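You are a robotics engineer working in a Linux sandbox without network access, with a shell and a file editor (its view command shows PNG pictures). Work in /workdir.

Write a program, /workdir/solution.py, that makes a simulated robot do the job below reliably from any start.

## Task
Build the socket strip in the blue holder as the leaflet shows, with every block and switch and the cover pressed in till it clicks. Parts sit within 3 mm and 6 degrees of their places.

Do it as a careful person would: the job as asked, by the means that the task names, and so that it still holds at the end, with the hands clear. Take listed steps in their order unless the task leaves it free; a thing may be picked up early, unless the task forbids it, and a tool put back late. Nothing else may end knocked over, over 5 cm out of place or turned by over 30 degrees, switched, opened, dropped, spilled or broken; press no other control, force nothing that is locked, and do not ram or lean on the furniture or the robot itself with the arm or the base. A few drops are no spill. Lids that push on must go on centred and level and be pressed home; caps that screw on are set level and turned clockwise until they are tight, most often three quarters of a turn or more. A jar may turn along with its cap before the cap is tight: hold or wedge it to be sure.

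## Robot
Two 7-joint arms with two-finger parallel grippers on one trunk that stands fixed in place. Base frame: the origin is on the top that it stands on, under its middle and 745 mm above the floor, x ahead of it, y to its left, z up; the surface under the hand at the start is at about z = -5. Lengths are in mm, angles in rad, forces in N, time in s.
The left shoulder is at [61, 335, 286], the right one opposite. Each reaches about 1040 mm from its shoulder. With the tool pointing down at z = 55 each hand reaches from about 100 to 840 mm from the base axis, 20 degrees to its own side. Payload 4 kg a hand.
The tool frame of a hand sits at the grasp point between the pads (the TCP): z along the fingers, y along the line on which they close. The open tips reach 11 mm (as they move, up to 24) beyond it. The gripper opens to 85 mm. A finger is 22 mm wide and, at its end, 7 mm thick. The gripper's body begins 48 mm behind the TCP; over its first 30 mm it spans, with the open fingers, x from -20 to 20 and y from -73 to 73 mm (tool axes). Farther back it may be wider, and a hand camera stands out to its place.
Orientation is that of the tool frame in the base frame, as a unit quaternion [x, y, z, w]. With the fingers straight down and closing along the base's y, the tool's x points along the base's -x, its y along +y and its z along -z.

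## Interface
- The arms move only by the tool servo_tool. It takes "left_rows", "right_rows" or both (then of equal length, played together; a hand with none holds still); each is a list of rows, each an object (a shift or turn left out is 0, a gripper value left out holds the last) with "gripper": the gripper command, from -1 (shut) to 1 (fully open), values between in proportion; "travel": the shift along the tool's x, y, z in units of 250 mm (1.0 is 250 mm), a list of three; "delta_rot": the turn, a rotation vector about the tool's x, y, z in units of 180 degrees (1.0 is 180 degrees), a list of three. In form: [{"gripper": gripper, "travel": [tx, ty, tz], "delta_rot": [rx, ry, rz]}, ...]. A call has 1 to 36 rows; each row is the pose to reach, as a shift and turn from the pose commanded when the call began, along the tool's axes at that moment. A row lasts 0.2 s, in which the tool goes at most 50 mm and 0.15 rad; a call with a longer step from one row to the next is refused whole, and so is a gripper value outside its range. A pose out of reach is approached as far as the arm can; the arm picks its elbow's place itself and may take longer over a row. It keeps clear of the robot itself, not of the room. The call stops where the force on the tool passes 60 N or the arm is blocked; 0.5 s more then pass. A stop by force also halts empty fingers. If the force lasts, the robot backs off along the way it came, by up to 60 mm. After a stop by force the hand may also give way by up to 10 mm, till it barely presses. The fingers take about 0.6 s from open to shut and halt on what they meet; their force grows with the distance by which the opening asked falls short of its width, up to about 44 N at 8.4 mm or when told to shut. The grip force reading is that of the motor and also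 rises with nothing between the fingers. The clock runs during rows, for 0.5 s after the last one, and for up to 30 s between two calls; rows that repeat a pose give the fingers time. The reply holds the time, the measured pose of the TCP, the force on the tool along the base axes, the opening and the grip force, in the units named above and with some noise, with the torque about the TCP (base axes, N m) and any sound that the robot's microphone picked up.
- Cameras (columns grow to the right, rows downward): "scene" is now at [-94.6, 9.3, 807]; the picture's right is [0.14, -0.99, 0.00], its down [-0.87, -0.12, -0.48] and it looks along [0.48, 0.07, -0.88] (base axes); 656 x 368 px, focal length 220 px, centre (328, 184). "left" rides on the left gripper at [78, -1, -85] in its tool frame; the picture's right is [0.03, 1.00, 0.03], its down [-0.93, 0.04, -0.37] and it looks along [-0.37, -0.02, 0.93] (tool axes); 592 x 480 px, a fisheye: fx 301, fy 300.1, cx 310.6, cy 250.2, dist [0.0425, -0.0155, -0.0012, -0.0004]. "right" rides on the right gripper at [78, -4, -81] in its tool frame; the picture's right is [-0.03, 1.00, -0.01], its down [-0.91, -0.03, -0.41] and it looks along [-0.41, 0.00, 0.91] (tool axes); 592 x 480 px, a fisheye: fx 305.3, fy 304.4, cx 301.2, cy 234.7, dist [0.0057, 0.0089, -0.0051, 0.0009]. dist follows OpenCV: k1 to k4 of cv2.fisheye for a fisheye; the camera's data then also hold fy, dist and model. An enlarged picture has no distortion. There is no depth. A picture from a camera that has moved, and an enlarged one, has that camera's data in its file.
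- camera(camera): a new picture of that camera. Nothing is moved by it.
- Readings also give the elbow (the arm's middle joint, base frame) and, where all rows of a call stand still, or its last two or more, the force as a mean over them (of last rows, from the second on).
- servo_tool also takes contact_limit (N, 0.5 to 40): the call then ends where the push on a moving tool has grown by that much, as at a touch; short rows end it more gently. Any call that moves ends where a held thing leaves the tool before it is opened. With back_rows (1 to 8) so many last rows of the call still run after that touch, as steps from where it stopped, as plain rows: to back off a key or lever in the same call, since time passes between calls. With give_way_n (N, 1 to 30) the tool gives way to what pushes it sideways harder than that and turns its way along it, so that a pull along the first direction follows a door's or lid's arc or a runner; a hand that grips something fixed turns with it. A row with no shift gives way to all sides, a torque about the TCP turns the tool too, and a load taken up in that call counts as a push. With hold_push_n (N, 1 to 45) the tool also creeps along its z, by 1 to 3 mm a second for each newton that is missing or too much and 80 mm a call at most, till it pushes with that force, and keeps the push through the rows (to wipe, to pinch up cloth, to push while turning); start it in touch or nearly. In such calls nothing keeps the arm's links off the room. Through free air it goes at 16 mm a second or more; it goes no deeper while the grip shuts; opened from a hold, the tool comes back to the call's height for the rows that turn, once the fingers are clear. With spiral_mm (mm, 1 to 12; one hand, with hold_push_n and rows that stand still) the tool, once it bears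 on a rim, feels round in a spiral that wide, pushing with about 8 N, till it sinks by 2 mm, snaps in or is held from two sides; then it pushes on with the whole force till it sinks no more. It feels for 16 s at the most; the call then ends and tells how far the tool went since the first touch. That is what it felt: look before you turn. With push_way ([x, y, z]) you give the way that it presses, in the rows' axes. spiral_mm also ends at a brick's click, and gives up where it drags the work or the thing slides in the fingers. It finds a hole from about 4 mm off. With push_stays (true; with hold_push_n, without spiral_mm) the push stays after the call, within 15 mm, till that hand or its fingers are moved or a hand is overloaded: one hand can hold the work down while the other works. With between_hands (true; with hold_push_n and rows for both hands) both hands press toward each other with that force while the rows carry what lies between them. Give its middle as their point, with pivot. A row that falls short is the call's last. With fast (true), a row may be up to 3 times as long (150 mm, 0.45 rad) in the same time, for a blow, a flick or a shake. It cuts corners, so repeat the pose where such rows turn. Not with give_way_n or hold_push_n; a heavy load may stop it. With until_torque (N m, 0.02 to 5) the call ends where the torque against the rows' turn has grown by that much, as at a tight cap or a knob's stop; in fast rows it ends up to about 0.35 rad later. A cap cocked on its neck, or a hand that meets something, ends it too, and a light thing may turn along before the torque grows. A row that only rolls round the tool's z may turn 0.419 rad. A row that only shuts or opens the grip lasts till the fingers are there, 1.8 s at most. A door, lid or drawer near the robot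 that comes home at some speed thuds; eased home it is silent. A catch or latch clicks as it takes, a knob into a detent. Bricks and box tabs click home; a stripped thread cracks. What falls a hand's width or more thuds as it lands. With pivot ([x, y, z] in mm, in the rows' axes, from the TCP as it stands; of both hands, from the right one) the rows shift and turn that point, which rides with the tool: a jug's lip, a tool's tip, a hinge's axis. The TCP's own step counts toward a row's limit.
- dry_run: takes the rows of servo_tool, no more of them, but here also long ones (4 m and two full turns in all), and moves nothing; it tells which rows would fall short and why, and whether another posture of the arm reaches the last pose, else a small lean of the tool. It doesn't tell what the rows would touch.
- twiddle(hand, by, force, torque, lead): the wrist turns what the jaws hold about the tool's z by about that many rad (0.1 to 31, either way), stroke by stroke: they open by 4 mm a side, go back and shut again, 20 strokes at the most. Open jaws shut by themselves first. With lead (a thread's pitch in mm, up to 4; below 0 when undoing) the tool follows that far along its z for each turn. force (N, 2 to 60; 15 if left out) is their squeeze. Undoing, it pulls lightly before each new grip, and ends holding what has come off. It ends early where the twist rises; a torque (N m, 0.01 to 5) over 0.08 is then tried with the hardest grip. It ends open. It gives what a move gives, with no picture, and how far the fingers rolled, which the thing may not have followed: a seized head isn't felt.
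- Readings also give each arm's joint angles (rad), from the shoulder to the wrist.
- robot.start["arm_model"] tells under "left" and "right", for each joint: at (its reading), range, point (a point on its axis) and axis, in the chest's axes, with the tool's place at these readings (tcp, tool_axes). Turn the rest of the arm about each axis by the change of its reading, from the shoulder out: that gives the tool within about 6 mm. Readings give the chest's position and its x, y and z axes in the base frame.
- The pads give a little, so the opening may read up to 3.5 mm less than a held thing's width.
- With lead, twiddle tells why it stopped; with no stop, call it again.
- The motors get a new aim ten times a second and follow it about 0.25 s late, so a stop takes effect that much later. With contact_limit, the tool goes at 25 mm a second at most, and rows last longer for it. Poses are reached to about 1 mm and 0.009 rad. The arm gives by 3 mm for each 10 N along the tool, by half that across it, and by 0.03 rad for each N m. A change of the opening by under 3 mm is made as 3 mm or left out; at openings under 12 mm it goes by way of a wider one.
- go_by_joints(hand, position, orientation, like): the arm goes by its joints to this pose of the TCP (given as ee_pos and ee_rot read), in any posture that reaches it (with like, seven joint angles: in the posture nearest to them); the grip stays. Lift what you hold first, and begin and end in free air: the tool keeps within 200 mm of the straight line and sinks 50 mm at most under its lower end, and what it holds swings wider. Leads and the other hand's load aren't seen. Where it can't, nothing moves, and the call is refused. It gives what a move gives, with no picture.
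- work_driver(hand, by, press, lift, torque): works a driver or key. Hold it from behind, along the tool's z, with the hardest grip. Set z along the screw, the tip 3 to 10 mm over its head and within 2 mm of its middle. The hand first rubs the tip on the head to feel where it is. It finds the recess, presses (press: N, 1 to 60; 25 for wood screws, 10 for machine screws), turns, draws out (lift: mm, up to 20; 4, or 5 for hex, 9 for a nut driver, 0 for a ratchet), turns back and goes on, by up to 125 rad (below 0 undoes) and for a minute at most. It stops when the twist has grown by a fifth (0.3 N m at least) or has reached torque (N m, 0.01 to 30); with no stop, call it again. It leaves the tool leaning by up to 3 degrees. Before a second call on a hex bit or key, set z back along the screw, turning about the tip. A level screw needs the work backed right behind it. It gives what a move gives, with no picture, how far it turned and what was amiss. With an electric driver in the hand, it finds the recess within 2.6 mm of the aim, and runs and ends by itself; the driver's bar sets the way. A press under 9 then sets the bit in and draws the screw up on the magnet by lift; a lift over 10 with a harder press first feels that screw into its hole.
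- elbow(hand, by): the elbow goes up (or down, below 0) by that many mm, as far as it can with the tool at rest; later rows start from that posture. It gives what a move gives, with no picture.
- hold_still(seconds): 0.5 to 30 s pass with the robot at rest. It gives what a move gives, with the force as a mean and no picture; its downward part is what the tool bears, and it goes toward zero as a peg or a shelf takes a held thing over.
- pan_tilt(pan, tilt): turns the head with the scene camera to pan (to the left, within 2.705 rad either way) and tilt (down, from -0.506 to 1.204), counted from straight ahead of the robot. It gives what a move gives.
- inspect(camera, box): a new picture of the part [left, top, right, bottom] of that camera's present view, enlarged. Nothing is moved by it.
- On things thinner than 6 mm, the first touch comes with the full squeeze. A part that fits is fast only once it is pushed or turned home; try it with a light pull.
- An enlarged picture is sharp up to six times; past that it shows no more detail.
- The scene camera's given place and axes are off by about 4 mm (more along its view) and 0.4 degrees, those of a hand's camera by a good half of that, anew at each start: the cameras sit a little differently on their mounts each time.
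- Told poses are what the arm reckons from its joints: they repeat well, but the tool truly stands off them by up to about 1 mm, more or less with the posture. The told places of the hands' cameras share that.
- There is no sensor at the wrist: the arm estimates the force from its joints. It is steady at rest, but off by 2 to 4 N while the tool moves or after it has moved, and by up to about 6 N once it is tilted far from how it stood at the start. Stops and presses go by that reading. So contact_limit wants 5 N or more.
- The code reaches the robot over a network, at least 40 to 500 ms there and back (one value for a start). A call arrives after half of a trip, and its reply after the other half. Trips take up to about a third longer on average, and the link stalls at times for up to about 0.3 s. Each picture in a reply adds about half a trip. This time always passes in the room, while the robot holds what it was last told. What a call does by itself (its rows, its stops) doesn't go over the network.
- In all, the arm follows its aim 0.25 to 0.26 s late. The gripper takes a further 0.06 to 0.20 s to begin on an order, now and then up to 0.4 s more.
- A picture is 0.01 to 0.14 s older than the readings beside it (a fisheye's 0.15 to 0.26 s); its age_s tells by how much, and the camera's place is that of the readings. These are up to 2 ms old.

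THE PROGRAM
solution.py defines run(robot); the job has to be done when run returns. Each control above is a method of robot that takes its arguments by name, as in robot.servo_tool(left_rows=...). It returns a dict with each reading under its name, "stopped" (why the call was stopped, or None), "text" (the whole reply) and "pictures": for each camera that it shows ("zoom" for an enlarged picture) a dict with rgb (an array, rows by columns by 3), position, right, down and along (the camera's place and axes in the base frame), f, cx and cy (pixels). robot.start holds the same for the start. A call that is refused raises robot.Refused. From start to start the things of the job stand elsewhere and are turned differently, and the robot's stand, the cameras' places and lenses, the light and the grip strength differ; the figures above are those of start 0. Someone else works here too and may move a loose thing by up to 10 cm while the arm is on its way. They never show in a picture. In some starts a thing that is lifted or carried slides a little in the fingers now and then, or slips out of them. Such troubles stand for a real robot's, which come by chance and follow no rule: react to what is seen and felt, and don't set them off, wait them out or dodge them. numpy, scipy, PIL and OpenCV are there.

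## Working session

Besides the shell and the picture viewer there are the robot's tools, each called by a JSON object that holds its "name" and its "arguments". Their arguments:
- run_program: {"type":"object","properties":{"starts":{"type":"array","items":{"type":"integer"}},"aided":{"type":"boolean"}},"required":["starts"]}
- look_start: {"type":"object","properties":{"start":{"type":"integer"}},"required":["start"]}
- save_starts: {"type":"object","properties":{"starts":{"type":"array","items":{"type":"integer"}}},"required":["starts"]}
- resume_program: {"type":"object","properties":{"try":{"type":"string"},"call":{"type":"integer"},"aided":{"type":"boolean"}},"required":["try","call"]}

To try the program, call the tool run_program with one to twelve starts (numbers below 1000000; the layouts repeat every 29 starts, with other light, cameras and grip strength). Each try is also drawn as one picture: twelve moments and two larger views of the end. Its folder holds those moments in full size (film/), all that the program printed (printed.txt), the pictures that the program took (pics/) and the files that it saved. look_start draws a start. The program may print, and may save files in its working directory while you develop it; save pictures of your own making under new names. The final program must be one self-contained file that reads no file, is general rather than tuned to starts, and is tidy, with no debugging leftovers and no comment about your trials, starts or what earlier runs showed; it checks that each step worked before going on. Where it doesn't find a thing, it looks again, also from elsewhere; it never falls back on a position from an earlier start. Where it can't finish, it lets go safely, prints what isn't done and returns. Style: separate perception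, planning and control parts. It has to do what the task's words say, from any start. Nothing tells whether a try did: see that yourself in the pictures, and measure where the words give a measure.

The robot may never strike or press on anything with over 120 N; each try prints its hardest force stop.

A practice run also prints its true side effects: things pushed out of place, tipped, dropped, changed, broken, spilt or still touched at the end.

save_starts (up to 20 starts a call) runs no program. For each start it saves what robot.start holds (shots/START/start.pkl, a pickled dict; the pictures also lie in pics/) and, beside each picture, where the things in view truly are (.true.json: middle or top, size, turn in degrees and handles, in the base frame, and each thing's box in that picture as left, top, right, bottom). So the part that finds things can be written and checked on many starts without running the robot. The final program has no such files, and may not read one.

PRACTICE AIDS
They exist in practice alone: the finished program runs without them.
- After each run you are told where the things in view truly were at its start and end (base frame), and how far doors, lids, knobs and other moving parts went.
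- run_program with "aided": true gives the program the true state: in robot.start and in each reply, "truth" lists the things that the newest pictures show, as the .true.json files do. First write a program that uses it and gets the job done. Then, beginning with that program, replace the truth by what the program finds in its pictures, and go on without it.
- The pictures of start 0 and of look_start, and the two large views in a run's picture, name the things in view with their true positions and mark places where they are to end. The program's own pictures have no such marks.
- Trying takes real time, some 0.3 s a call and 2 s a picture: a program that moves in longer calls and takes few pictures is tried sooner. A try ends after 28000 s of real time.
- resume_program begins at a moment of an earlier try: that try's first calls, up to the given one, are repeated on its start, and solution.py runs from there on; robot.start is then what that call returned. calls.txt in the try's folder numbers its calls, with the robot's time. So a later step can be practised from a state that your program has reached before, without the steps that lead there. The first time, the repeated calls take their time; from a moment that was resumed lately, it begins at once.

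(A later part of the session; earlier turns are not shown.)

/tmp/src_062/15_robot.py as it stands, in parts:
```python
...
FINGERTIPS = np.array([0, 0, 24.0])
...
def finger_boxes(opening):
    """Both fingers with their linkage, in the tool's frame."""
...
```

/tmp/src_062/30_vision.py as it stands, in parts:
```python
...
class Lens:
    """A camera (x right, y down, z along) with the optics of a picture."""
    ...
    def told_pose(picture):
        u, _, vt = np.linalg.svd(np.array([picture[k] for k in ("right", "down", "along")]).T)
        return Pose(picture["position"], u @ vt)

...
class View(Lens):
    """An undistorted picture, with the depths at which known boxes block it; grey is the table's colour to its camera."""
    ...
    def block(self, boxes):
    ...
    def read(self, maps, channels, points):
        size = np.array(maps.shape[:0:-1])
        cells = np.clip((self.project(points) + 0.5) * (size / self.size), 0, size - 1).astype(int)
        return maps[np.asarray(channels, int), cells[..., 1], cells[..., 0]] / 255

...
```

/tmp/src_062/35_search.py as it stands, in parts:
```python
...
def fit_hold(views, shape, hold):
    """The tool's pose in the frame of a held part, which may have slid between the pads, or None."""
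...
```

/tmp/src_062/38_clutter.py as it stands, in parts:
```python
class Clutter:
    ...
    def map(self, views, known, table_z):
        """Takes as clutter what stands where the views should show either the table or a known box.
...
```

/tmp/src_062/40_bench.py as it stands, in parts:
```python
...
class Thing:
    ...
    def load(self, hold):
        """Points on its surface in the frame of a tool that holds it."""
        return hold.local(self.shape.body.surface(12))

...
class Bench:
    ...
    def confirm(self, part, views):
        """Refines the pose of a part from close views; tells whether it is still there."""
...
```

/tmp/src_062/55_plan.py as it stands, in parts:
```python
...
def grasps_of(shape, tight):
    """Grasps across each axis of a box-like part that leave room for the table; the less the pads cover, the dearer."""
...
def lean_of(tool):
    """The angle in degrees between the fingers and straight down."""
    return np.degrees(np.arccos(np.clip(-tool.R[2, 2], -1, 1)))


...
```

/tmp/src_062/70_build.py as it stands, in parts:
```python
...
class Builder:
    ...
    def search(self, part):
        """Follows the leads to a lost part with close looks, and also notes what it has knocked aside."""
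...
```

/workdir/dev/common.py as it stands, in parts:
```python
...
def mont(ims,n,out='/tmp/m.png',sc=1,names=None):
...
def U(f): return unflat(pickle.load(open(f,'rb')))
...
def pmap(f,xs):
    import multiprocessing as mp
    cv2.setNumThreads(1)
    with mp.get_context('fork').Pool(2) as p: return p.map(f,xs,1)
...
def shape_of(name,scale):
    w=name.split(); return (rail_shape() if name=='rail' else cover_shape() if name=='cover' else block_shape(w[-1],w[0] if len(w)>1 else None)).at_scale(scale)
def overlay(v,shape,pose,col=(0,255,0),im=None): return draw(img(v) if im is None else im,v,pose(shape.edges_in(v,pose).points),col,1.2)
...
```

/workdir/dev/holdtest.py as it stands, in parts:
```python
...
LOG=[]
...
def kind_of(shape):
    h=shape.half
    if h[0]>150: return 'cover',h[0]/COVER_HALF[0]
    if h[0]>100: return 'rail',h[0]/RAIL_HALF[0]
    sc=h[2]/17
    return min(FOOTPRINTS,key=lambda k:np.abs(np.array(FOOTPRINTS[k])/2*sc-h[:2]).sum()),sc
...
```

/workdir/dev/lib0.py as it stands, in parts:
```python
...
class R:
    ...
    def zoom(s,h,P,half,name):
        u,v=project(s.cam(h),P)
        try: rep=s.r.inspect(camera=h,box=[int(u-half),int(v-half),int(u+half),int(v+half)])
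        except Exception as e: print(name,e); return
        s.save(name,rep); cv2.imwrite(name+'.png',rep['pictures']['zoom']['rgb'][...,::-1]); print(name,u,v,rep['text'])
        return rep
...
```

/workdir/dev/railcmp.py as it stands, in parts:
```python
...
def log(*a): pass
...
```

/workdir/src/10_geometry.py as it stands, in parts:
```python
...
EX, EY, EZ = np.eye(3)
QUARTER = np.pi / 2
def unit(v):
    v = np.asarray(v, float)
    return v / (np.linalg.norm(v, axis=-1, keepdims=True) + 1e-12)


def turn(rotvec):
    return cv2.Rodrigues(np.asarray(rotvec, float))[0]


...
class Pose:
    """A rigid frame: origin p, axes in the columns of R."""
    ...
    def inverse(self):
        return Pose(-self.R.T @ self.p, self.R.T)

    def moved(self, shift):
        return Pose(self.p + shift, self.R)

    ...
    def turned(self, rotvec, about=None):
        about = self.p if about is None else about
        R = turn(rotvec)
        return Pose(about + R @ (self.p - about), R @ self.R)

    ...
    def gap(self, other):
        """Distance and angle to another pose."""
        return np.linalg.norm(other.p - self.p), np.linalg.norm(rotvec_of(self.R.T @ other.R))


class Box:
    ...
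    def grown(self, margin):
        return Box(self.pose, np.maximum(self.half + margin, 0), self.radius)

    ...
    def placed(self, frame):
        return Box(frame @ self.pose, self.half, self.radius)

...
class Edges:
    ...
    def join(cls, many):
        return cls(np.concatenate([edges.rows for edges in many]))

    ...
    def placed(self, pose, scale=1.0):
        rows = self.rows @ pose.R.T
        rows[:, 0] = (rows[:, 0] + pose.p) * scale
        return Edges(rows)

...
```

```bash
cd /workdir && cp /tmp/solution_063.py solution.py; cat dev/common.py; ls dev; cat runs/063_start168/pics/498_zoom.json; echo; ls runs | sed 's/_start.*//' | uniq | tr '\n' ' '; ls runs/*/k*hold.pkl | sed 's/_start.*//' | uniq -c | tr '\n' ' '
```

```text
import os; os.environ["OMP_NUM_THREADS"]=os.environ["OPENBLAS_NUM_THREADS"]="1"
import glob,pickle,json,sys,os,time
_src=''.join(open(f).read() for f in sorted(glob.glob('/workdir/src/*.py')))
open('/tmp/whole.py','w').write(_src)
exec(compile(_src,'/tmp/whole.py','exec'))
np.set_printoptions(precision=2,suppress=True,linewidth=170)
def L(f): 
    p=pickle.load(open(f,'rb'))['pictures']; return p.get('zoom') or list(p.values())[0]
def draw(img,view,pts,col=(0,255,0),r=1):
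    for u,v in view.project(pts): 
        if abs(u)<5000 and abs(v)<5000: cv2.circle(img,(int(round(u*8)),int(round(v*8))),int(r*8),col,-1,cv2.LINE_AA,3)
    return img
def img(view): return np.ascontiguousarray(view.rgb.clip(0,255).astype(np.uint8))
def mont(ims,n,out='/tmp/m.png',sc=1,names=None):
    H=max(i.shape[0] for i in ims); W=max(i.shape[1] for i in ims); t=[]
    for k,i in enumerate(ims):
        a=np.zeros((H,W,3),np.uint8); a[:i.shape[0],:i.shape[1]]=i if i.ndim==3 else i[...,None]
        a=cv2.resize(a,None,fx=sc,fy=sc,interpolation=cv2.INTER_AREA if sc<1 else cv2.INTER_CUBIC)
        if names: cv2.putText(a,str(names[k]),(3,14),0,0.45,(0,0,0),3);cv2.putText(a,str(names[k]),(3,14),0,0.45,(255,255,0),1)
        t.append(a)
    while len(t)%n: t.append(t[0]*0)
    cv2.imwrite(out,np.vstack([np.hstack(t[i:i+n]) for i in range(0,len(t),n)])[...,::-1])
def tri(obs):
    A=np.zeros((3,3)); b=np.zeros(3); rays=[]
    for v,px in obs:
        d=unit(v.camera.R@np.append((np.array(px,float)-v.centre)/v.f,1)); M=np.eye(3)-np.outer(d,d); A+=M; b+=M@v.camera.p; rays.append((M,v.camera.p))
    p=np.linalg.solve(A,b); return p,max(np.linalg.norm(M@(p-c)) for M,c in rays)
def drawbox(im,v,box,col=(0,255,0)):
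    c=v.project(box.corners())
    for i in range(8):
        for j in(1,2,4):
            if not i&j and np.abs(c[[i,i|j]]).max()<5000: cv2.line(im,tuple((c[i]*8).astype(int).tolist()),tuple((c[i|j]*8).astype(int).tolist()),col,1,cv2.LINE_AA,3)
    return im
def truth_of(d):
    th={}
    for r in [v[2] for v in d['views']]+[d['zoom'],d['scene']]:
        for t in r.get('truth',[]): th[(t['name'],tuple(t['centre']))]=t
    return list(th.values())
def unflat(o):
    if isinstance(o,dict):
        d={k:unflat(x) for k,x in o.items()}
        if '__c' in d:
            c=globals()[d.pop('__c')]; r=c.__new__(c); r.__dict__.update(d)
            if 'rgb' in d: r.rgb=r.rgb.astype(np.uint8); r.softened={}
            if 'blockers' in d:
                r.side=r.source; r.depths=np.full(r.size[::-1]//2+1,np.inf,np.float32)
            return r
        return d
    if isinstance(o,(list,tuple)): return [unflat(x) for x in o]
    return o
def U(f): return unflat(pickle.load(open(f,'rb')))
def S(s):
    d=U(f'/workdir/data/s{s}.pkl')
    for h in('left','right'):
        v,tool,op,mount=d['cal'][h]; v.tool=tool; x,sh=camera_error(v,op)
        for w in d['views']:
            if w.source==h: w.tool=w.camera@mount.inverse(); w.camera=w.camera.nudged(x); w.block(w.blockers)
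    th={(t['name'],tuple(t['centre'])):t for t in d['truth']}
    return d['views'][:8],list(th.values())
def pmap(f,xs):
    import multiprocessing as mp
    cv2.setNumThreads(1)
    with mp.get_context('fork').Pool(2) as p: return p.map(f,xs,1)
def S1(s):
    views,tr=S(s); cams,*r=pickle.load(open(f'/tmp/st{s}.pkl','rb'))
    for v,c in zip(views,cams): v.camera=c
    return views,tr,*r

def topmap(b,views):
    c=b.clutter; h=((c.gaps<0)*np.arange(1,c.gaps.shape[2]+1)).max(2)*c.STEP
    pl=table_places(2,b.table_z,TABLE_LOW-120,TABLE_HIGH+60); num=0;den=1e-9
    for v in views:
        w=v.within(v.project(pl),2)*(v.shows(pl)+.02)*(v.camera.p[2]/np.linalg.norm(pl-v.camera.p,axis=-1))**60; num=num+w[...,None]*v.sample(v.project(pl)); den=den+w[...,None]
    im=(num/np.maximum(den-1e-9,1e-30)).astype(np.uint8); H=cv2.resize(h,im.shape[1::-1],interpolation=0); col=cv2.applyColorMap(np.clip(H*.9,0,255).astype(np.uint8),cv2.COLORMAP_JET)[...,::-1]
    im[H>0]=im[H>0]*.4+col[H>0]*.6
    for t in [b.leaflet]+b.kit:
        for bx in t.solids()[:1]: cv2.polylines(im,[cv2.convexHull(((bx.corners()[:,:2]-pl[0,0,:2])/2)[:,::-1].round().astype(np.int32))],True,(0,255,0))
    return im[::-1,::-1]
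def report(b,tr):
    out=[]
    for p in b.blocks+[b.cover]:
        T=np.array([t['centre'] for t in tr if (p.colour or p.kind)+' ' in t['name']+' '])
        out.append(p.pose.p-T[np.linalg.norm(T-p.pose.p,axis=1).argmin()] if p.pose else np.ones(3)*99)
    out=np.array(out); e=np.linalg.norm(out,axis=1); return out.mean(0),e.max().round(1),str((b.blocks+[b.cover])[e.argmax()])
def log(*a): print(*[round(float(x),2) if isinstance(x,(float,np.floating)) else x for x in a],flush=True)
def keep(*a): pass
def K(run,n):
    f=glob.glob(f'/workdir/runs/{run}/k{int(n):03d}*.pkl')[0]; d=U(f); d['kind']=os.path.basename(f)[4:-4]
    for v in d['views']: v.depths=v.depths.astype(np.float32)
    return d
def shape_of(name,scale):
    w=name.split(); return (rail_shape() if name=='rail' else cover_shape() if name=='cover' else block_shape(w[-1],w[0] if len(w)>1 else None)).at_scale(scale)
def overlay(v,shape,pose,col=(0,255,0),im=None): return draw(img(v) if im is None else im,v,pose(shape.edges_in(v,pose).points),col,1.2)
def wall_of(s):
    j=json.load(open(f'/workdir/shots/{int(s)%29}/pics/000_scene.true.json')); j=j if isinstance(j,list) else j.get('things',j)
    r=[t for t in j if 'rail' in t['name']]
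    return Pose(np.mean([t['centre'] for t in r],0)*[1,1,0]).turned(EZ*np.radians(r[0]['yaw']+90))@Pose(402*EX)
def first_survey(run):
    return K(run,os.path.basename(sorted(glob.glob(f'/workdir/runs/{run}/k*survey.pkl'))[0])[1:4])['views']
def bench_of(run):
    V=first_survey(run); b=Bench(); b.wall=wall_of(run.split('start')[1]); b.take_stock(V); return b,V
basetest.py
build.py
callpics.py
calls.sh
caltest.py
carrytest.py
common.py
ctx.sh
drift.py
ed.py
exp_base.py
exp_drop.py
exp_flat.py
exp_lower.py
exp_miss.py
exp_pinch.py
exp_press.py
exp_rel.py
exp_spike.py
exp_stop.py
exp_survey.py
exp_wedge.py
flatrep.sh
holdsum.py
holdtest.py
huetest.py
inserts.py
leaftest.py
lib0.py
lint.py
maps.py
meas.py
meas_base.py
meas_fing.py
memtest.py
mkbench.py
mont.py
plantest.py
prelude.py
presses.py
railcmp.py
railslips.py
railview.py
rep.sh
selfgap.py
show.py
sideways.py
slips.py
slips2.py
slottest.py
stage1.py
stage2.py
straytest.py
straytest2.py
straytest3.py
tops.py
walltest.py
way1.py
waytest.py
zbias.py
zooms.py
{"position": [262.5, 277.5, 205.4], "right": [0.9958, -0.0894, -0.0198], "down": [-0.0679, -0.8658, 0.4957], "along": [-0.0614, -0.4923, -0.8682], "f": 1155.3, "cx": 193.1, "cy": 197.0, "age_s": 0.188}
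002 003 004 005 006 007 008 009 010 011 012 013 014 015 016 017 018 019 020 022 023 024 025 026 027 028 029 030 031 032 033 034 035 036 037 038 039 042 043 044 045 046 047 048 049 050 051 052 054 055 056 057 058 059 060 061 062 063 064 065 066      30 runs/015     133 runs/020     191 runs/022      26 runs/027     281 runs/029     213 runs/039     269 runs/042     326 runs/049     286 runs/051     247 runs/052     297 runs/054     303 runs/056     354 runs/062      26 runs/064 
```

```bash
cd /workdir; cat dev/holdtest.py dev/railslips.py; cat > dev/offline.py <<'EOF'
# views rebuilt from the saved pictures of a run without a log
def pic(run,name):
    j=json.load(open(f'/workdir/runs/{run}/pics/{name}.json')); j['rgb']=np.ascontiguousarray(cv2.imread(f'/workdir/runs/{run}/pics/{name}.png')[...,::-1]); return j
def zoom_of(run):
    fs=sorted(glob.glob(f'/workdir/runs/{run}/pics/*zoom.png'),key=lambda f:int(f.split('/')[-1].split('_')[0]))
    return dict(zip([int(l.split()[0]) for l in open(f'/workdir/runs/{run}/calls.txt') if 'inspect' in l],[os.path.basename(f)[:-4] for f in fs]))
def hand_view(run,call,side,told,mount,opening):
    p=pic(run,zoom_of(run)[call]); tool=Lens.told_pose(p)@told.inverse()
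    return View(p,side,tool,mount).block([f.grown(0.7).placed(tool) for f in finger_boxes(opening)])
def mounts(twin,side):
    """Told and fitted mount from a logged run on the same start."""
    for f in sorted(glob.glob(f'/workdir/runs/{twin}/k*hold.pkl')):
        v=U(f)['views'][0]
        if v.side==side:
            for n in zoom_of(twin).values():
                p=pic(twin,n)
                if p['rgb'].shape==v.rgb.shape and (p['rgb']==v.rgb).all(): return v.tool.inverse()@Lens.told_pose(p),v.tool.inverse()@v.camera
EOF
cat > /tmp/t1.py <<'EOF'
exec(open('/workdir/dev/common.py').read()); exec(open('/workdir/dev/offline.py').read())
ims=[]
for run,twin,side,calls,name,op,tool,part in (
  ('063_start168','064_start168','right',[455],'outlet',32.9,([269.7,188.0,67.9],[0.704,0.703,0.074,-0.074]),Pose((269,196,32),turn(EZ*QUARTER))),
  ('063_start174','064_start174','left',[74,76,78],'rail',2.0,([250.2,384.9,56.4],[0.711,0.682,-0.126,0.119]),Pose((250,378,30),turn(EZ*np.radians(87.6))))):
    told,mount=mounts(twin,side); V=[hand_view(run,c,side,told,mount,op) for c in calls]
    sc=U(sorted(glob.glob(f'/workdir/runs/{twin}/k*confirm.pkl'))[0])['extra'][2]; sh=shape_of(name,sc)
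    true=part.inverse()@Pose(tool[0],Rotation.from_quat(tool[1]).as_matrix())
    print(run,'true tips',true(FINGERTIPS),lean_of(true))
    G=sorted([g for g in grasps_of(sh,False) if g.side==side],key=lambda g:g.hold.gap(true)[0]+60*g.hold.gap(true)[1])[:3]
    for g in G:
        print(' grasp',g.hold(FINGERTIPS),round(lean_of(g.hold)),round(g.cost,1)); h=fit_hold(V,sh,g.hold)
        if h: print('  fit',h(FINGERTIPS),lean_of(h)); ims.append(overlay(V[0],sh,V[0].tool@h.inverse()))
    pickle.dump((V,true),open(f'/tmp/h{run[-3:]}.pkl','wb'))
mont(ims,3)
EOF
python /tmp/t1.py
```

```text
exec(open('/workdir/dev/common.py').read())
LOG=[]
def log(*a): LOG.append(a)
def kind_of(shape):
    h=shape.half
    if h[0]>150: return 'cover',h[0]/COVER_HALF[0]
    if h[0]>100: return 'rail',h[0]/RAIL_HALF[0]
    sc=h[2]/17
    return min(FOOTPRINTS,key=lambda k:np.abs(np.array(FOOTPRINTS[k])/2*sc-h[:2]).sum()),sc
def f(fn):
    d=U(fn); V=d['views']
    for v in V: v.depths=v.depths.astype(np.float32)
    shape,h=d['extra']; k,sc=kind_of(shape); shape=shape_of('red switch' if k=='switch' else k,sc)
    exp=V[0].tool@h.inverse(); r=fit_hold(V,shape,h)
    T=[t for t in d['truth'] if k in t['name']]
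    if not T: return f'{fn} {k} no truth'
    t=min(T,key=lambda t:np.linalg.norm(np.array(t['centre'])-exp.p))
    tr=V[0].tool.local(np.array(t['centre']))-h.inverse().p
    return f"{fn.split('/')[-2][9:]} {fn.split('/')[-1][1:4]} {k:8s}{V[0].side[0]} ax{np.abs(h.R[:,1]).argmax()} lean{lean_of(h):4.0f} true {tr.round(1)} fit {(r.inverse().p-h.inverse().p).round(1) if r else None} {LOG[-1][1]}"
if __name__=='__main__':
    fs=sorted(glob.glob(f'/workdir/runs/{sys.argv[1]}/k*hold.pkl'))
    out=pmap(f,fs)
    for o in sorted(out,key=lambda o:o.split()[2]):
        if len(sys.argv)<3 or o.split()[2] in sys.argv[2:]: print(o)
import glob,re,collections
n=collections.Counter(); ev=collections.Counter()
for f in sorted(glob.glob('/workdir/runs/0[2-9]*_start*/log.txt')):
    cur=None; held=False
    for l in open(f):
        m=re.search(r'\] -- (.*)',l)
        if m: cur=m.group(1).split()[-1]; held=False; kind=cur if cur in('rail','cover') else 'block'
        m=re.search(r'\] grip ([\d.]+) ([\d.]+)',l)
        if m and cur and abs(float(m.group(1))-float(m.group(2)))<1.5: held=True; n[kind]+=1; t0=float(l[1:].split()[0])
        if held and 'EVENT' in l and 'left the tool' in l:
            held=False; w='joints' if 'go_by' in l else re.search(r'row \d+',l).group(0); dt=float(l[1:].split()[0])-t0; ev[kind,w]+=1
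            if kind!='block': print(f.split('/')[-2],cur,w,dt)
print(n); print(sorted(ev.items()))
063_start168 true tips [-3.01 -0.7  12.43] 12.00952974753021
 grasp [-4.36  0.   11.11] 10 8.3
hold [(0.5, [0.3, -0.0, -0.3], 0.8), (0.74, [-1.7, -0.0, 0.8], 9.2)]
  fit [-0.88 -0.03 12.45] 0.8501161854245989
 grasp [ 0.14  0.   11.11] 10 7.1
hold [(0.48, [0.0, -0.1, -0.5], 0.7), (0.74, [2.8, -0.0, 1.5], 9.2)]
  fit [-0.89 -0.03 12.43] 0.8322608347232633
 grasp [-4.36  0.    4.66] 10 4.1
hold [(0.37, [-0.2, -0.1, -0.1], 0.1), (0.62, [-1.8, -0.2, 6.0], 6.3)]
  fit [-2.41 -0.17 11.21] 3.6532172152985494
063_start174 true tips [-1.29  0.15  3.84] 19.953994414602125
 grasp [0.07 0.   4.95] 20 8.5
hold [(0.8, [0.0, 0.1, 0.0], -0.0), (0.79, [4.2, -0.5, 1.2], -1.9)]
  fit [0.07 0.08 4.98] 19.973339062382983
 grasp [ 0.07  0.   -2.43] 20 2.7
hold [(0.78, [0.0, -0.0, 0.1], -0.1), (0.74, [8.7, -0.2, 1.8], 0.8)]
  fit [ 0.07 -0.02 -2.34] 19.947339430674948
 grasp [0.09 0.   5.56] 27 9.0
hold [(0.83, [0.0, 0.0, 0.1], -0.0), (0.83, [0.8, -0.1, 1.7], -0.9)]
  fit [0.09 0.03 5.62] 26.973606630806955
```

```bash
cd /workdir && cat > /tmp/t2.py <<'EOF'
import glob,re,ast
rows=[];n={}
for f in sorted(glob.glob('/workdir/runs/0[3-6]*_start*/log.txt')):
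    b=f.split('/')[-2]
    if b[:3] not in ('039','042','049','051','052','054','056','062'): continue
    L=open(f).read().splitlines(); cur=None
    for i,l in enumerate(L):
        m=re.search(r'\] -- (.*)',l)
        if m: cur=m.group(1).split()[-1]
        m=re.search(r'keep k(\d+)hold',l)
        if m: k=m.group(1)
        m=re.search(r'\] hold (\[.*)',l)
        if m:
            a,c=ast.literal_eval(m.group(1)); n[cur]=n.get(cur,0)+1
            if c[0]>a[0] and (max(map(abs,c[1]))>2.2 or abs(c[2])>(1 if cur=='rail' else 4)):
                nxt=[]
                for x in L[i+1:i+14]:
                    if '] -- ' in x: break
                    if 'insert' in x: nxt.append('ins'+x[x.rindex('['):].replace('  ',' '))
                    if 'groped' in x: nxt.append('GROPE')
                    if 'SETBACK' in x: nxt.append(x.split('SETBACK')[1][:28])
                rows.append((cur,b.replace('_start',':'),k,a[0],c,' '.join(nxt)))
print(n,len(rows))
for r in sorted(rows): print(*r)
EOF
python /tmp/t2.py | sed 's/, / /g' | cut -c1-130
```

```text
{'rail': 170 'mains': 209 'fuse': 197 'breaker': 199 'lamp': 184 'outlet': 320 'switch': 760 'charger': 175 'cover': 81} 120
breaker 039:20 025 0.76 (0.77 [0.9 0.0 -2.3] -0.5) 
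breaker 042:24 030 0.65 (0.8 [0.8 0.0 -2.3] 0.1) 
breaker 042:43 033 0.66 (0.82 [0.7 0.0 -2.5] 0.2) 
breaker 049:105 047 0.79 (0.85 [1.8 0.2 -3.2] 1.4) 
breaker 049:110 037 0.64 (0.77 [2.0 -0.0 -2.6] 0.7) 
breaker 049:111 035 0.67 (0.81 [1.1 -0.0 -2.5] 0.4) 
breaker 051:113 028 0.73 (0.82 [1.1 -0.0 -2.4] 0.3) 
breaker 062:154 025 0.63 (0.8 [0.5 0.1 -2.4] -0.0) 
breaker 062:154 027 0.64 (0.8 [1.5 -0.1 -3.0] -0.1) 
breaker 062:159 029 0.6 (0.78 [0.6 0.0 -2.3] 0.1) 
cover 039:13 092 0.55 (0.71 [2.2 -0.2 3.0] 0.0) ins[-0.02 0.42 3.88]
cover 052:151 114 0.64 (0.72 [-2.4 0.1 2.2] 0.1)  the base is not where it wa
cover 052:151 118 0.39 (0.4 [7.9 -0.1 0.1] -0.6)  the cover has slipped
cover 054:151 096 0.37 (0.67 [-1.7 0.1 4.2] 2.8) ins[0.17 0.19 4.07]
fuse 052:180 038 0.6 (0.64 [4.0 0.0 -6.5] -0.5) 
fuse 052:180 040 0.61 (0.68 [2.9 0.1 -4.2] 0.5)  the base is not where it wa
fuse 052:180 044 0.6 (0.69 [-9.6 -0.4 8.0] -5.0)  the base is not where it wa
fuse 052:180 048 0.61 (0.7 [0.5 -0.2 -4.1] -0.4)  the base is not where it wa
fuse 052:180 052 0.56 (0.69 [-9.0 -0.6 7.3] -4.3)  the base is not where it wa
fuse 052:180 056 0.6 (0.71 [0.9 -0.1 -3.9] -0.3)  the base is not where it wa
fuse 054:130 029 0.6 (0.87 [-0.1 0.0 2.6] -0.0) ins[0.41 0.56 7.66] GROPE
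lamp 039:12 031 0.79 (0.81 [0.9 0.0 -2.3] 0.4) 
lamp 039:13 034 0.41 (0.82 [-0.3 -0.1 -3.1] 0.4) 
lamp 042:24 036 0.84 (0.86 [1.3 -0.0 -2.4] 0.3) 
lamp 049:110 045 0.68 (0.78 [1.8 -0.1 -2.5] 0.6) 
lamp 051:118 037 0.61 (0.86 [1.0 0.0 -3.2] 0.3) 
lamp 051:123 040 0.75 (0.81 [1.6 -0.0 -3.0] 0.5) 
lamp 052:117 033 0.73 (0.82 [1.9 0.0 -2.6] -0.2) 
lamp 052:144 036 0.8 (0.85 [1.3 -0.1 -2.7] 0.8) 
lamp 054:125 034 0.56 (0.77 [0.1 -0.1 -2.4] 0.3) 
lamp 054:132 038 0.57 (0.83 [-0.1 -0.0 -2.9] 0.2) 
lamp 056:137 039 0.73 (0.84 [0.6 -0.1 -2.4] 0.0) 
lamp 062:154 034 0.7 (0.85 [1.0 -0.0 -2.8] 0.7) 
lamp 062:158 034 0.65 (0.87 [0.8 -0.1 -2.5] 0.4) 
lamp 062:164 038 0.71 (0.8 [0.7 -0.1 -2.4] 0.3) 
mains 042:22 014 0.61 (0.77 [-1.3 -0.0 3.3] -0.5) ins[0.37 0.13 9.29]
mains 042:23 013 0.44 (0.65 [4.1 0.2 -0.4] 1.4) 
mains 042:23 017 0.49 (0.75 [1.0 -0.1 3.0] 0.4) ins[ 0.64 -0.1  8.74]
mains 051:122 014 0.4 (0.71 [0.8 -0.0 4.0] 0.3) ins[ 0.23 -0.06 7.37]
mains 052:180 014 0.47 (0.56 [-4.5 -0.3 5.7] 7.8) ins[-0.14 0.75 7.69]
mains 052:180 022 0.37 (0.46 [-4.2 -0.5 5.6] 7.3) ins[0.35 0.09 7.64]
mains 052:180 030 0.59 (0.61 [3.5 -0.3 -2.5] -0.2) 
mains 052:180 032 0.39 (0.46 [-6.6 -0.6 7.2] -3.1) ins[ 0.49 -0.1  6.11]
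mains 054:127 017 0.47 (0.84 [0.4 0.0 3.4] -1.6) 
mains 056:137 012 0.5 (0.75 [0.9 -0.1 3.1] 0.8) 
mains 062:156 014 0.56 (0.83 [-0.3 0.1 2.7] -2.4) 
mains 062:161 016 0.44 (0.7 [1.1 -0.0 2.4] 1.2) ins[-0.03 -0.07 8.28]
outlet 042:22 046 0.35 (0.76 [2.3 -0.1 5.5] 2.5) ins[0.06 0.15 8.18]
outlet 042:22 049 0.56 (0.76 [-0.2 -0.0 3.5] 0.3) ins[0.04 0.19 6.49]
outlet 051:116 043 0.51 (0.76 [1.7 -0.1 2.6] 0.5) ins[0.7 0.18 7.2 ]
outlet 051:118 042 0.49 (0.71 [-0.3 0.1 4.0] -1.0) ins[ 0.3 -0.03 7.2 ]
outlet 051:120 040 0.52 (0.7 [2.3 0.0 1.6] -0.7) ins[ 0.36 -0.18 9.63]
outlet 052:175 046 0.47 (0.79 [1.0 -0.1 2.7] 0.5) ins[0.44 0.28 8.64]
outlet 054:151 049 0.46 (0.6 [2.4 0.2 1.8] 7.9) ins[-0.8 -1.77 8.87]
outlet 056:143 049 0.52 (0.77 [0.1 -0.1 4.4] -0.4) ins[-0.14 -0.29 8.37]
outlet 062:155 042 0.44 (0.78 [0.3 -0.1 3.9] -0.4) ins[-0.18 0.24 6.99]
outlet 062:155 057 0.56 (0.7 [-0.9 -0.1 2.6] -3.3) 
rail 051:113 005 0.77 (0.8 [-4.0 0.3 -0.3] 2.0) ins[ 0.22 -0.04 6.31] GROPE
rail 051:115 012 0.76 (0.88 [-6.6 0.1 -0.9] 0.2) ins[ 0.11 0.28 -0.04]
rail 051:115 020 0.63 (0.8 [-8.0 -0.3 0.9] 2.2) ins[-0.17 -0.49 9.47] GROPE  the rail does not go in
rail 051:117 008 0.83 (0.86 [-0.9 -0.5 1.8] -1.9) ins[ 0.21 -0.07 2.05]
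rail 051:119 005 0.78 (0.81 [-3.0 0.0 2.7] -0.7) ins[-0.26 0.12 3.43] GROPE
rail 052:117 008 0.88 (0.89 [-0.5 -0.5 2.8] -1.7) ins[0.13 0.07 2.13]
rail 052:122 005 0.85 (0.88 [0.5 0.1 4.6] 2.3) ins[0.27 0.12 3.48] GROPE
rail 052:146 008 0.83 (0.9 [-1.3 -0.3 3.3] -1.0) ins[ 0.65 -0.27 3.24]
rail 056:140 005 0.84 (0.92 [-1.3 -0.2 0.9] 1.3) ins[-0.11 0.34 2.3 ]
rail 056:148 008 0.67 (0.78 [8.1 -0.6 -0.0] 1.5) ins[ 0.29 -0.  2.76]
switch 039:12 049 0.75 (0.86 [2.0 -0.0 -3.1] 0.9) 
switch 039:12 061 0.81 (0.85 [1.1 0.0 -2.5] 0.2) 
switch 039:12 069 0.45 (0.86 [0.7 0.0 -2.6] 0.1) 
switch 039:13 052 0.61 (0.79 [0.0 -0.0 1.1] -4.9) 
switch 042:25 066 0.78 (0.83 [2.0 0.0 -2.4] 0.6) 
switch 042:26 070 0.76 (0.85 [1.8 0.0 -3.0] 0.6) 
switch 042:26 082 0.45 (0.82 [1.3 -0.0 3.0] 8.2) 
switch 042:43 062 0.79 (0.86 [1.1 0.0 -2.8] 0.0) 
switch 042:43 078 0.83 (0.86 [0.9 -0.1 -2.4] 0.0) 
switch 049:107 067 0.86 (0.87 [1.1 -0.0 -2.3] 0.2) 
switch 049:108 079 0.5 (0.83 [2.4 -0.1 -0.6] 0.2) 
switch 049:109 082 0.59 (0.72 [2.7 0.2 0.1] 5.0) 
switch 049:111 085 0.64 (0.74 [-1.2 -0.0 -0.7] -5.8) 
switch 051:112 070 0.38 (0.87 [0.3 -0.0 -4.0] 0.6) 
switch 051:112 072 0.78 (0.85 [1.3 -0.1 -3.3] -0.3) ins[-0.03 0.43 8.14]
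switch 051:116 065 0.42 (0.79 [-0.8 0.1 -2.3] -0.1) 
switch 051:116 067 0.45 (0.81 [0.4 0.0 -3.6] -0.4) ins[-0.21 0.27 9.77]
switch 051:119 080 0.61 (0.86 [0.6 0.0 -2.4] 0.5) 
switch 051:119 089 0.78 (0.82 [0.7 -0.1 -3.0] -0.4) ins[ 0.6 -0.26 10.54]
switch 051:120 073 0.54 (0.83 [0.2 0.0 -2.6] 0.6) 
switch 051:121 064 0.7 (0.86 [1.4 -0.1 -2.7] 0.4) 
switch 051:123 064 0.52 (0.84 [0.6 0.0 -2.6] 0.1) 
switch 052:122 072 0.74 (0.84 [0.0 -0.1 -2.3] -1.6) ins[ 0.13 0.2 11.25] GROPE
switch 052:175 072 0.51 (0.87 [0.4 -0.0 -2.7] -0.3) 
switch 054:125 063 0.79 (0.87 [1.7 0.1 -3.1] 0.5) 
switch 054:126 068 0.61 (0.83 [3.5 -0.0 2.5] 4.4) 
switch 054:128 071 0.83 (0.86 [1.0 -0.0 -2.8] 0.3) 
switch 054:128 073 0.61 (0.66 [1.3 0.5 -2.5] -1.3) ins[ 0.69 -0.29 9.9 ]
switch 054:130 094 0.84 (0.86 [1.1 -0.0 -2.4] 0.2) 
switch 054:130 096 0.81 (0.84 [1.3 0.1 -3.1] -0.9) ins[ 0.13 -0.73 12.11] GROPE
switch 054:132 060 0.62 (0.86 [0.9 -0.0 -3.3] 0.3) 
switch 054:132 069 0.63 (0.86 [1.4 -0.1 -3.5] 0.4) 
switch 054:132 078 0.78 (0.81 [1.0 0.2 -2.7] 0.3) 
switch 054:132 087 0.71 (0.84 [1.0 -0.0 -2.3] 0.3) 
switch 054:132 089 0.83 (0.86 [1.6 -0.1 -3.6] -0.2)  no room to put the blue swi
switch 054:132 093 0.8 (0.83 [1.6 -0.3 -3.8] -0.9)  no room to put the blue swi
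switch 054:135 075 0.72 (0.78 [0.9 0.2 -3.2] -0.9) ins[ 0.46 0.22 11.15]
switch 054:151 085 0.68 (0.7 [0.8 0.6 -2.6] -0.9) ins[ 0.67 -0.26 9.77]
switch 054:180 102 0.55 (0.83 [-0.2 0.1 -2.4] 0.2) 
switch 054:180 104 0.83 (0.87 [0.1 0.0 -2.3] -0.5) ins[ 0.01 -0.8  7.93]
switch 056:136 069 0.54 (0.85 [0.2 -0.0 -2.9] -0.7) ins[-0.11 -0.55 9.3 ]
switch 056:136 078 0.77 (0.84 [1.0 0.1 -2.8] -0.6) ins[ 0.02 -0.07 9.94]
switch 056:140 066 0.77 (0.84 [0.9 -0.0 -2.9] -1.2) ins[ 0.18 0.28 11.24]
switch 056:147 089 0.78 (0.79 [0.6 0.1 -3.1] -1.1) ins[ 0.3 -0.15 11.07]
switch 056:148 084 0.77 (0.84 [-0.0 -0.1 -2.7] -0.9) ins[ 0.52 0.09 10.27]
switch 062:153 083 0.81 (0.85 [2.1 -0.0 -2.4] 1.0) 
switch 062:154 058 0.78 (0.81 [1.2 0.1 -2.4] -0.1) ins[0.49 0.45 8.43]
switch 062:158 065 0.79 (0.84 [1.4 0.0 -3.0] 0.7) 
switch 062:158 067 0.81 (0.86 [1.5 -0.0 -4.0] -0.5)  no room to put the yellow s
switch 062:158 071 0.77 (0.78 [1.7 -0.1 -4.8] -1.8)  no room to put the yellow s
switch 062:158 084 0.64 (0.79 [0.4 0.1 -2.7] -1.0) ins[ 0.77 0.4 10.43]
switch 062:159 076 0.5 (0.82 [0.5 -0.0 -2.4] 0.0) 
switch 062:159 086 0.51 (0.83 [1.1 0.1 -3.4] 0.5) 
```

```bash
cd /workdir; nproc; cat dev/exp_wedge.py; cat > dev/slidetest.py <<'EOF'
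# known slides: the assumed hold is shifted against a well-fitted real one
exec(open('/workdir/dev/holdtest.py').read().split('def f(fn)')[0])
def f(job):
    i,fn=job; rng=np.random.default_rng(i); d=U(fn); V=d['views']
    for v in V: v.depths=v.depths.astype(np.float32)
    shape,h=d['extra']; k,sc=kind_of(shape); shape=shape_of('red switch' if k=='switch' else k,sc)
    if k=='rail': return None
    t=time.process_time(); r=fit_hold(V,shape,h); t=time.process_time()-t
    if not r: return (fn,k,'none',0,0,0,t)
    if r.gap(h)[1]>0.04 or np.linalg.norm(r.inverse().p-h.inverse().p)>2: return (fn,k,'moved',(r.inverse().p-h.inverse().p).round(1),np.degrees(r.gap(h)[1]),LOG[-1][1][-1][0],t)
    tool=V[0].tool; down=-tool.R[2]*(1,0,1); s=unit(down)*rng.uniform(-4.5,8)+EX*rng.normal(0,1.2); a=rng.normal(0,0.06)*17/shape.half.max()
    assumed=(r.inverse().moved(-s).turned(EY*a)).inverse(); g=fit_hold(V,shape,assumed)
    if not g: return (fn,k,'lost',s.round(1),np.degrees(a),0,t)
    e=g.inverse().p-r.inverse().p; ea=np.degrees(g.gap(r)[1])
    return (fn,k,'bad' if abs(e[0])>1.2 or abs(e[2])>2 or ea>3 else 'ok',s.round(1),np.degrees(a),(e.round(1),round(ea,1)),t)
fs=sorted(glob.glob('/workdir/runs/05[46]*/k*hold.pkl')+glob.glob('/workdir/runs/062*/k*hold.pkl'))[::int(sys.argv[1])]
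out=[o for o in pmap(f,list(enumerate(fs))) if o]
import collections
for k in sorted({o[1] for o in out}): print(k,dict(collections.Counter(o[2] for o in out if o[1]==k)),'t %.2f'%np.mean([o[-1] for o in out if o[1]==k]))
for o in [o for o in out if o[2] in sys.argv[2:]][:25]: print(o[0][14:-8],*o[1:4],'%.1f'%o[4],o[5])
EOF
time python dev/slidetest.py 2 bad lost
```

```text
2
def run(robot):
    robot = Spy(robot)
    arm = Arm(robot, 'right')
    def tell(tag):
        r = robot.camera(camera='right')
        print(tag, Spy.n, arm.tool.p, arm.force, [(t.get('centre'), t.get('tilt'), t.get('yaw'), arm.opening) for t in r.get('truth', []) if 'mains' in t['name']])
    tell('start'); top = arm.aim
    for shift in ((0, 9, 0), (0, -8, 0), (0, 0, 0)):
        arm.move(arm.aim.raised(12)); arm.aim = arm.tool
        arm.move(top.moved(shift).raised(3)); arm.settle()
        arm.move(top.moved(shift).raised(-10), pace=2.0)
        if any(shift): arm.grope(NUDGE)
        tell('groped')
        print(arm.is_caught()); tell('wiggled')
    arm.ease(); arm.grip(41); tell('free')
    print(open('log.txt').read())
breaker {'ok': 36, 'moved': 4, 'bad': 4} t 0.08
charger {'ok': 40, 'bad': 1} t 0.09
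cover {'ok': 10, 'bad': 2} t 0.40
fuse {'ok': 33, 'bad': 2, 'moved': 2} t 0.09
lamp {'bad': 10, 'ok': 25, 'moved': 4} t 0.07
mains {'ok': 37, 'moved': 4, 'bad': 1} t 0.11
outlet {'ok': 59, 'moved': 3, 'bad': 5} t 0.12
switch {'ok': 99, 'bad': 39, 'moved': 22} t 0.09
054_start125/k036 lamp bad [-1.6  0.   5.6] -0.8 (array([ 1.6, -0. , -5.6]), np.float64(1.7))
054_start125/k065 switch bad [2.5 0.  6. ] -5.5 (array([ 2.2, -0.2, -4.2]), np.float64(3.2))
054_start125/k075 switch bad [-2.2 -0.   7.3] -2.6 (array([ 13.3,   0.2, -11.3]), np.float64(12.1))
054_start126/k025 fuse bad [-1.4  0.   1.4] 3.8 (array([ 1.5, -0.1, -1.2]), np.float64(2.6))
054_start126/k086 switch bad [-0.  -0.  -2.5] -2.0 (array([-0.6,  0.1,  2.2]), np.float64(3.1))
054_start126/k093 switch bad [-4.2  0.   1.5] 4.3 (array([ 2.8, -0.3, -4.5]), np.float64(0.5))
054_start128/k059 switch bad [0.4 0.  1.5] 1.0 (array([ 1.6, -0.1, -3.1]), np.float64(1.1))
054_start128/k066 switch bad [0.7 0.  1.7] 0.6 (array([ 1.5, -0.2, -3. ]), np.float64(1.3))
054_start128/k080 switch bad [-5.4  0.   4.8] -0.0 (array([ 1.3, -0. , -1.7]), np.float64(0.3))
054_start128/k091 charger bad [0.8 0.  3.7] -2.1 (array([ 1.9, -0.1, -2.8]), np.float64(1.1))
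054_start131/k040 lamp bad [-4.1  0.   3. ] -2.1 (array([ 1.2,  0.1, -1.8]), np.float64(0.3))
054_start131/k068 switch bad [-0.5  0.   4.7] -8.6 (array([ 2. , -0.1, -3.1]), np.float64(1.1))
054_start131/k098 switch bad [-0.6 -0.  -1.9] -3.9 (array([-1.7, -0.1, -0.2]), np.float64(4.8))
054_start132/k080 switch bad [ 2.6  0.  -2.5] 3.2 (array([-1.4, -0.7,  1.4]), np.float64(4.2))
054_start135/k012 mains bad [-2.7  0.   5.5] 6.7 (array([ 1.3, -0.2, -2.3]), np.float64(0.2))
054_start135/k059 switch bad [-1.6 -0.   4.2] -2.4 (array([ 1.9,  0.1, -3.6]), np.float64(1.6))
054_start135/k073 switch bad [-3.8  0.   4.1] -4.5 (array([ 2.8, -0. , -3.6]), np.float64(0.5))
054_start135/k080 switch bad [-4.9  0.   4.6] 0.4 (array([ 1.6, -0.1, -2.2]), np.float64(0.9))
054_start151/k042 lamp bad [-2.3  0.  -3.7] 8.0 (array([-1.3,  0.1,  2.5]), np.float64(2.4))
054_start180/k026 breaker bad [1.3 0.  5.8] -2.1 (array([ 4.7,  0.2, -6.1]), np.float64(4.6))
054_start180/k037 lamp bad [-1.4 -0.   0.6] -0.9 (array([ 1. ,  0. , -0.4]), np.float64(4.1))
054_start180/k053 outlet bad [2.9 0.  4.6] -0.1 (array([ 0.4,  0. , -0.3]), np.float64(3.4))
054_start180/k079 switch bad [-4.9  0.   3.5] -0.7 (array([ 1.4, -0.1, -1.8]), np.float64(0.3))
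054_start180/k086 switch bad [-2.1  0.   1.9] -7.2 (array([ 1.3, -0. , -1.6]), np.float64(0.2))
056_start136/k035 lamp bad [-5.9  0.   3.3] 2.4 (array([ 1.4, -0. , -1.8]), np.float64(0.5))
real	0m46.337s
user	1m28.363s
sys	0m0.707s
```

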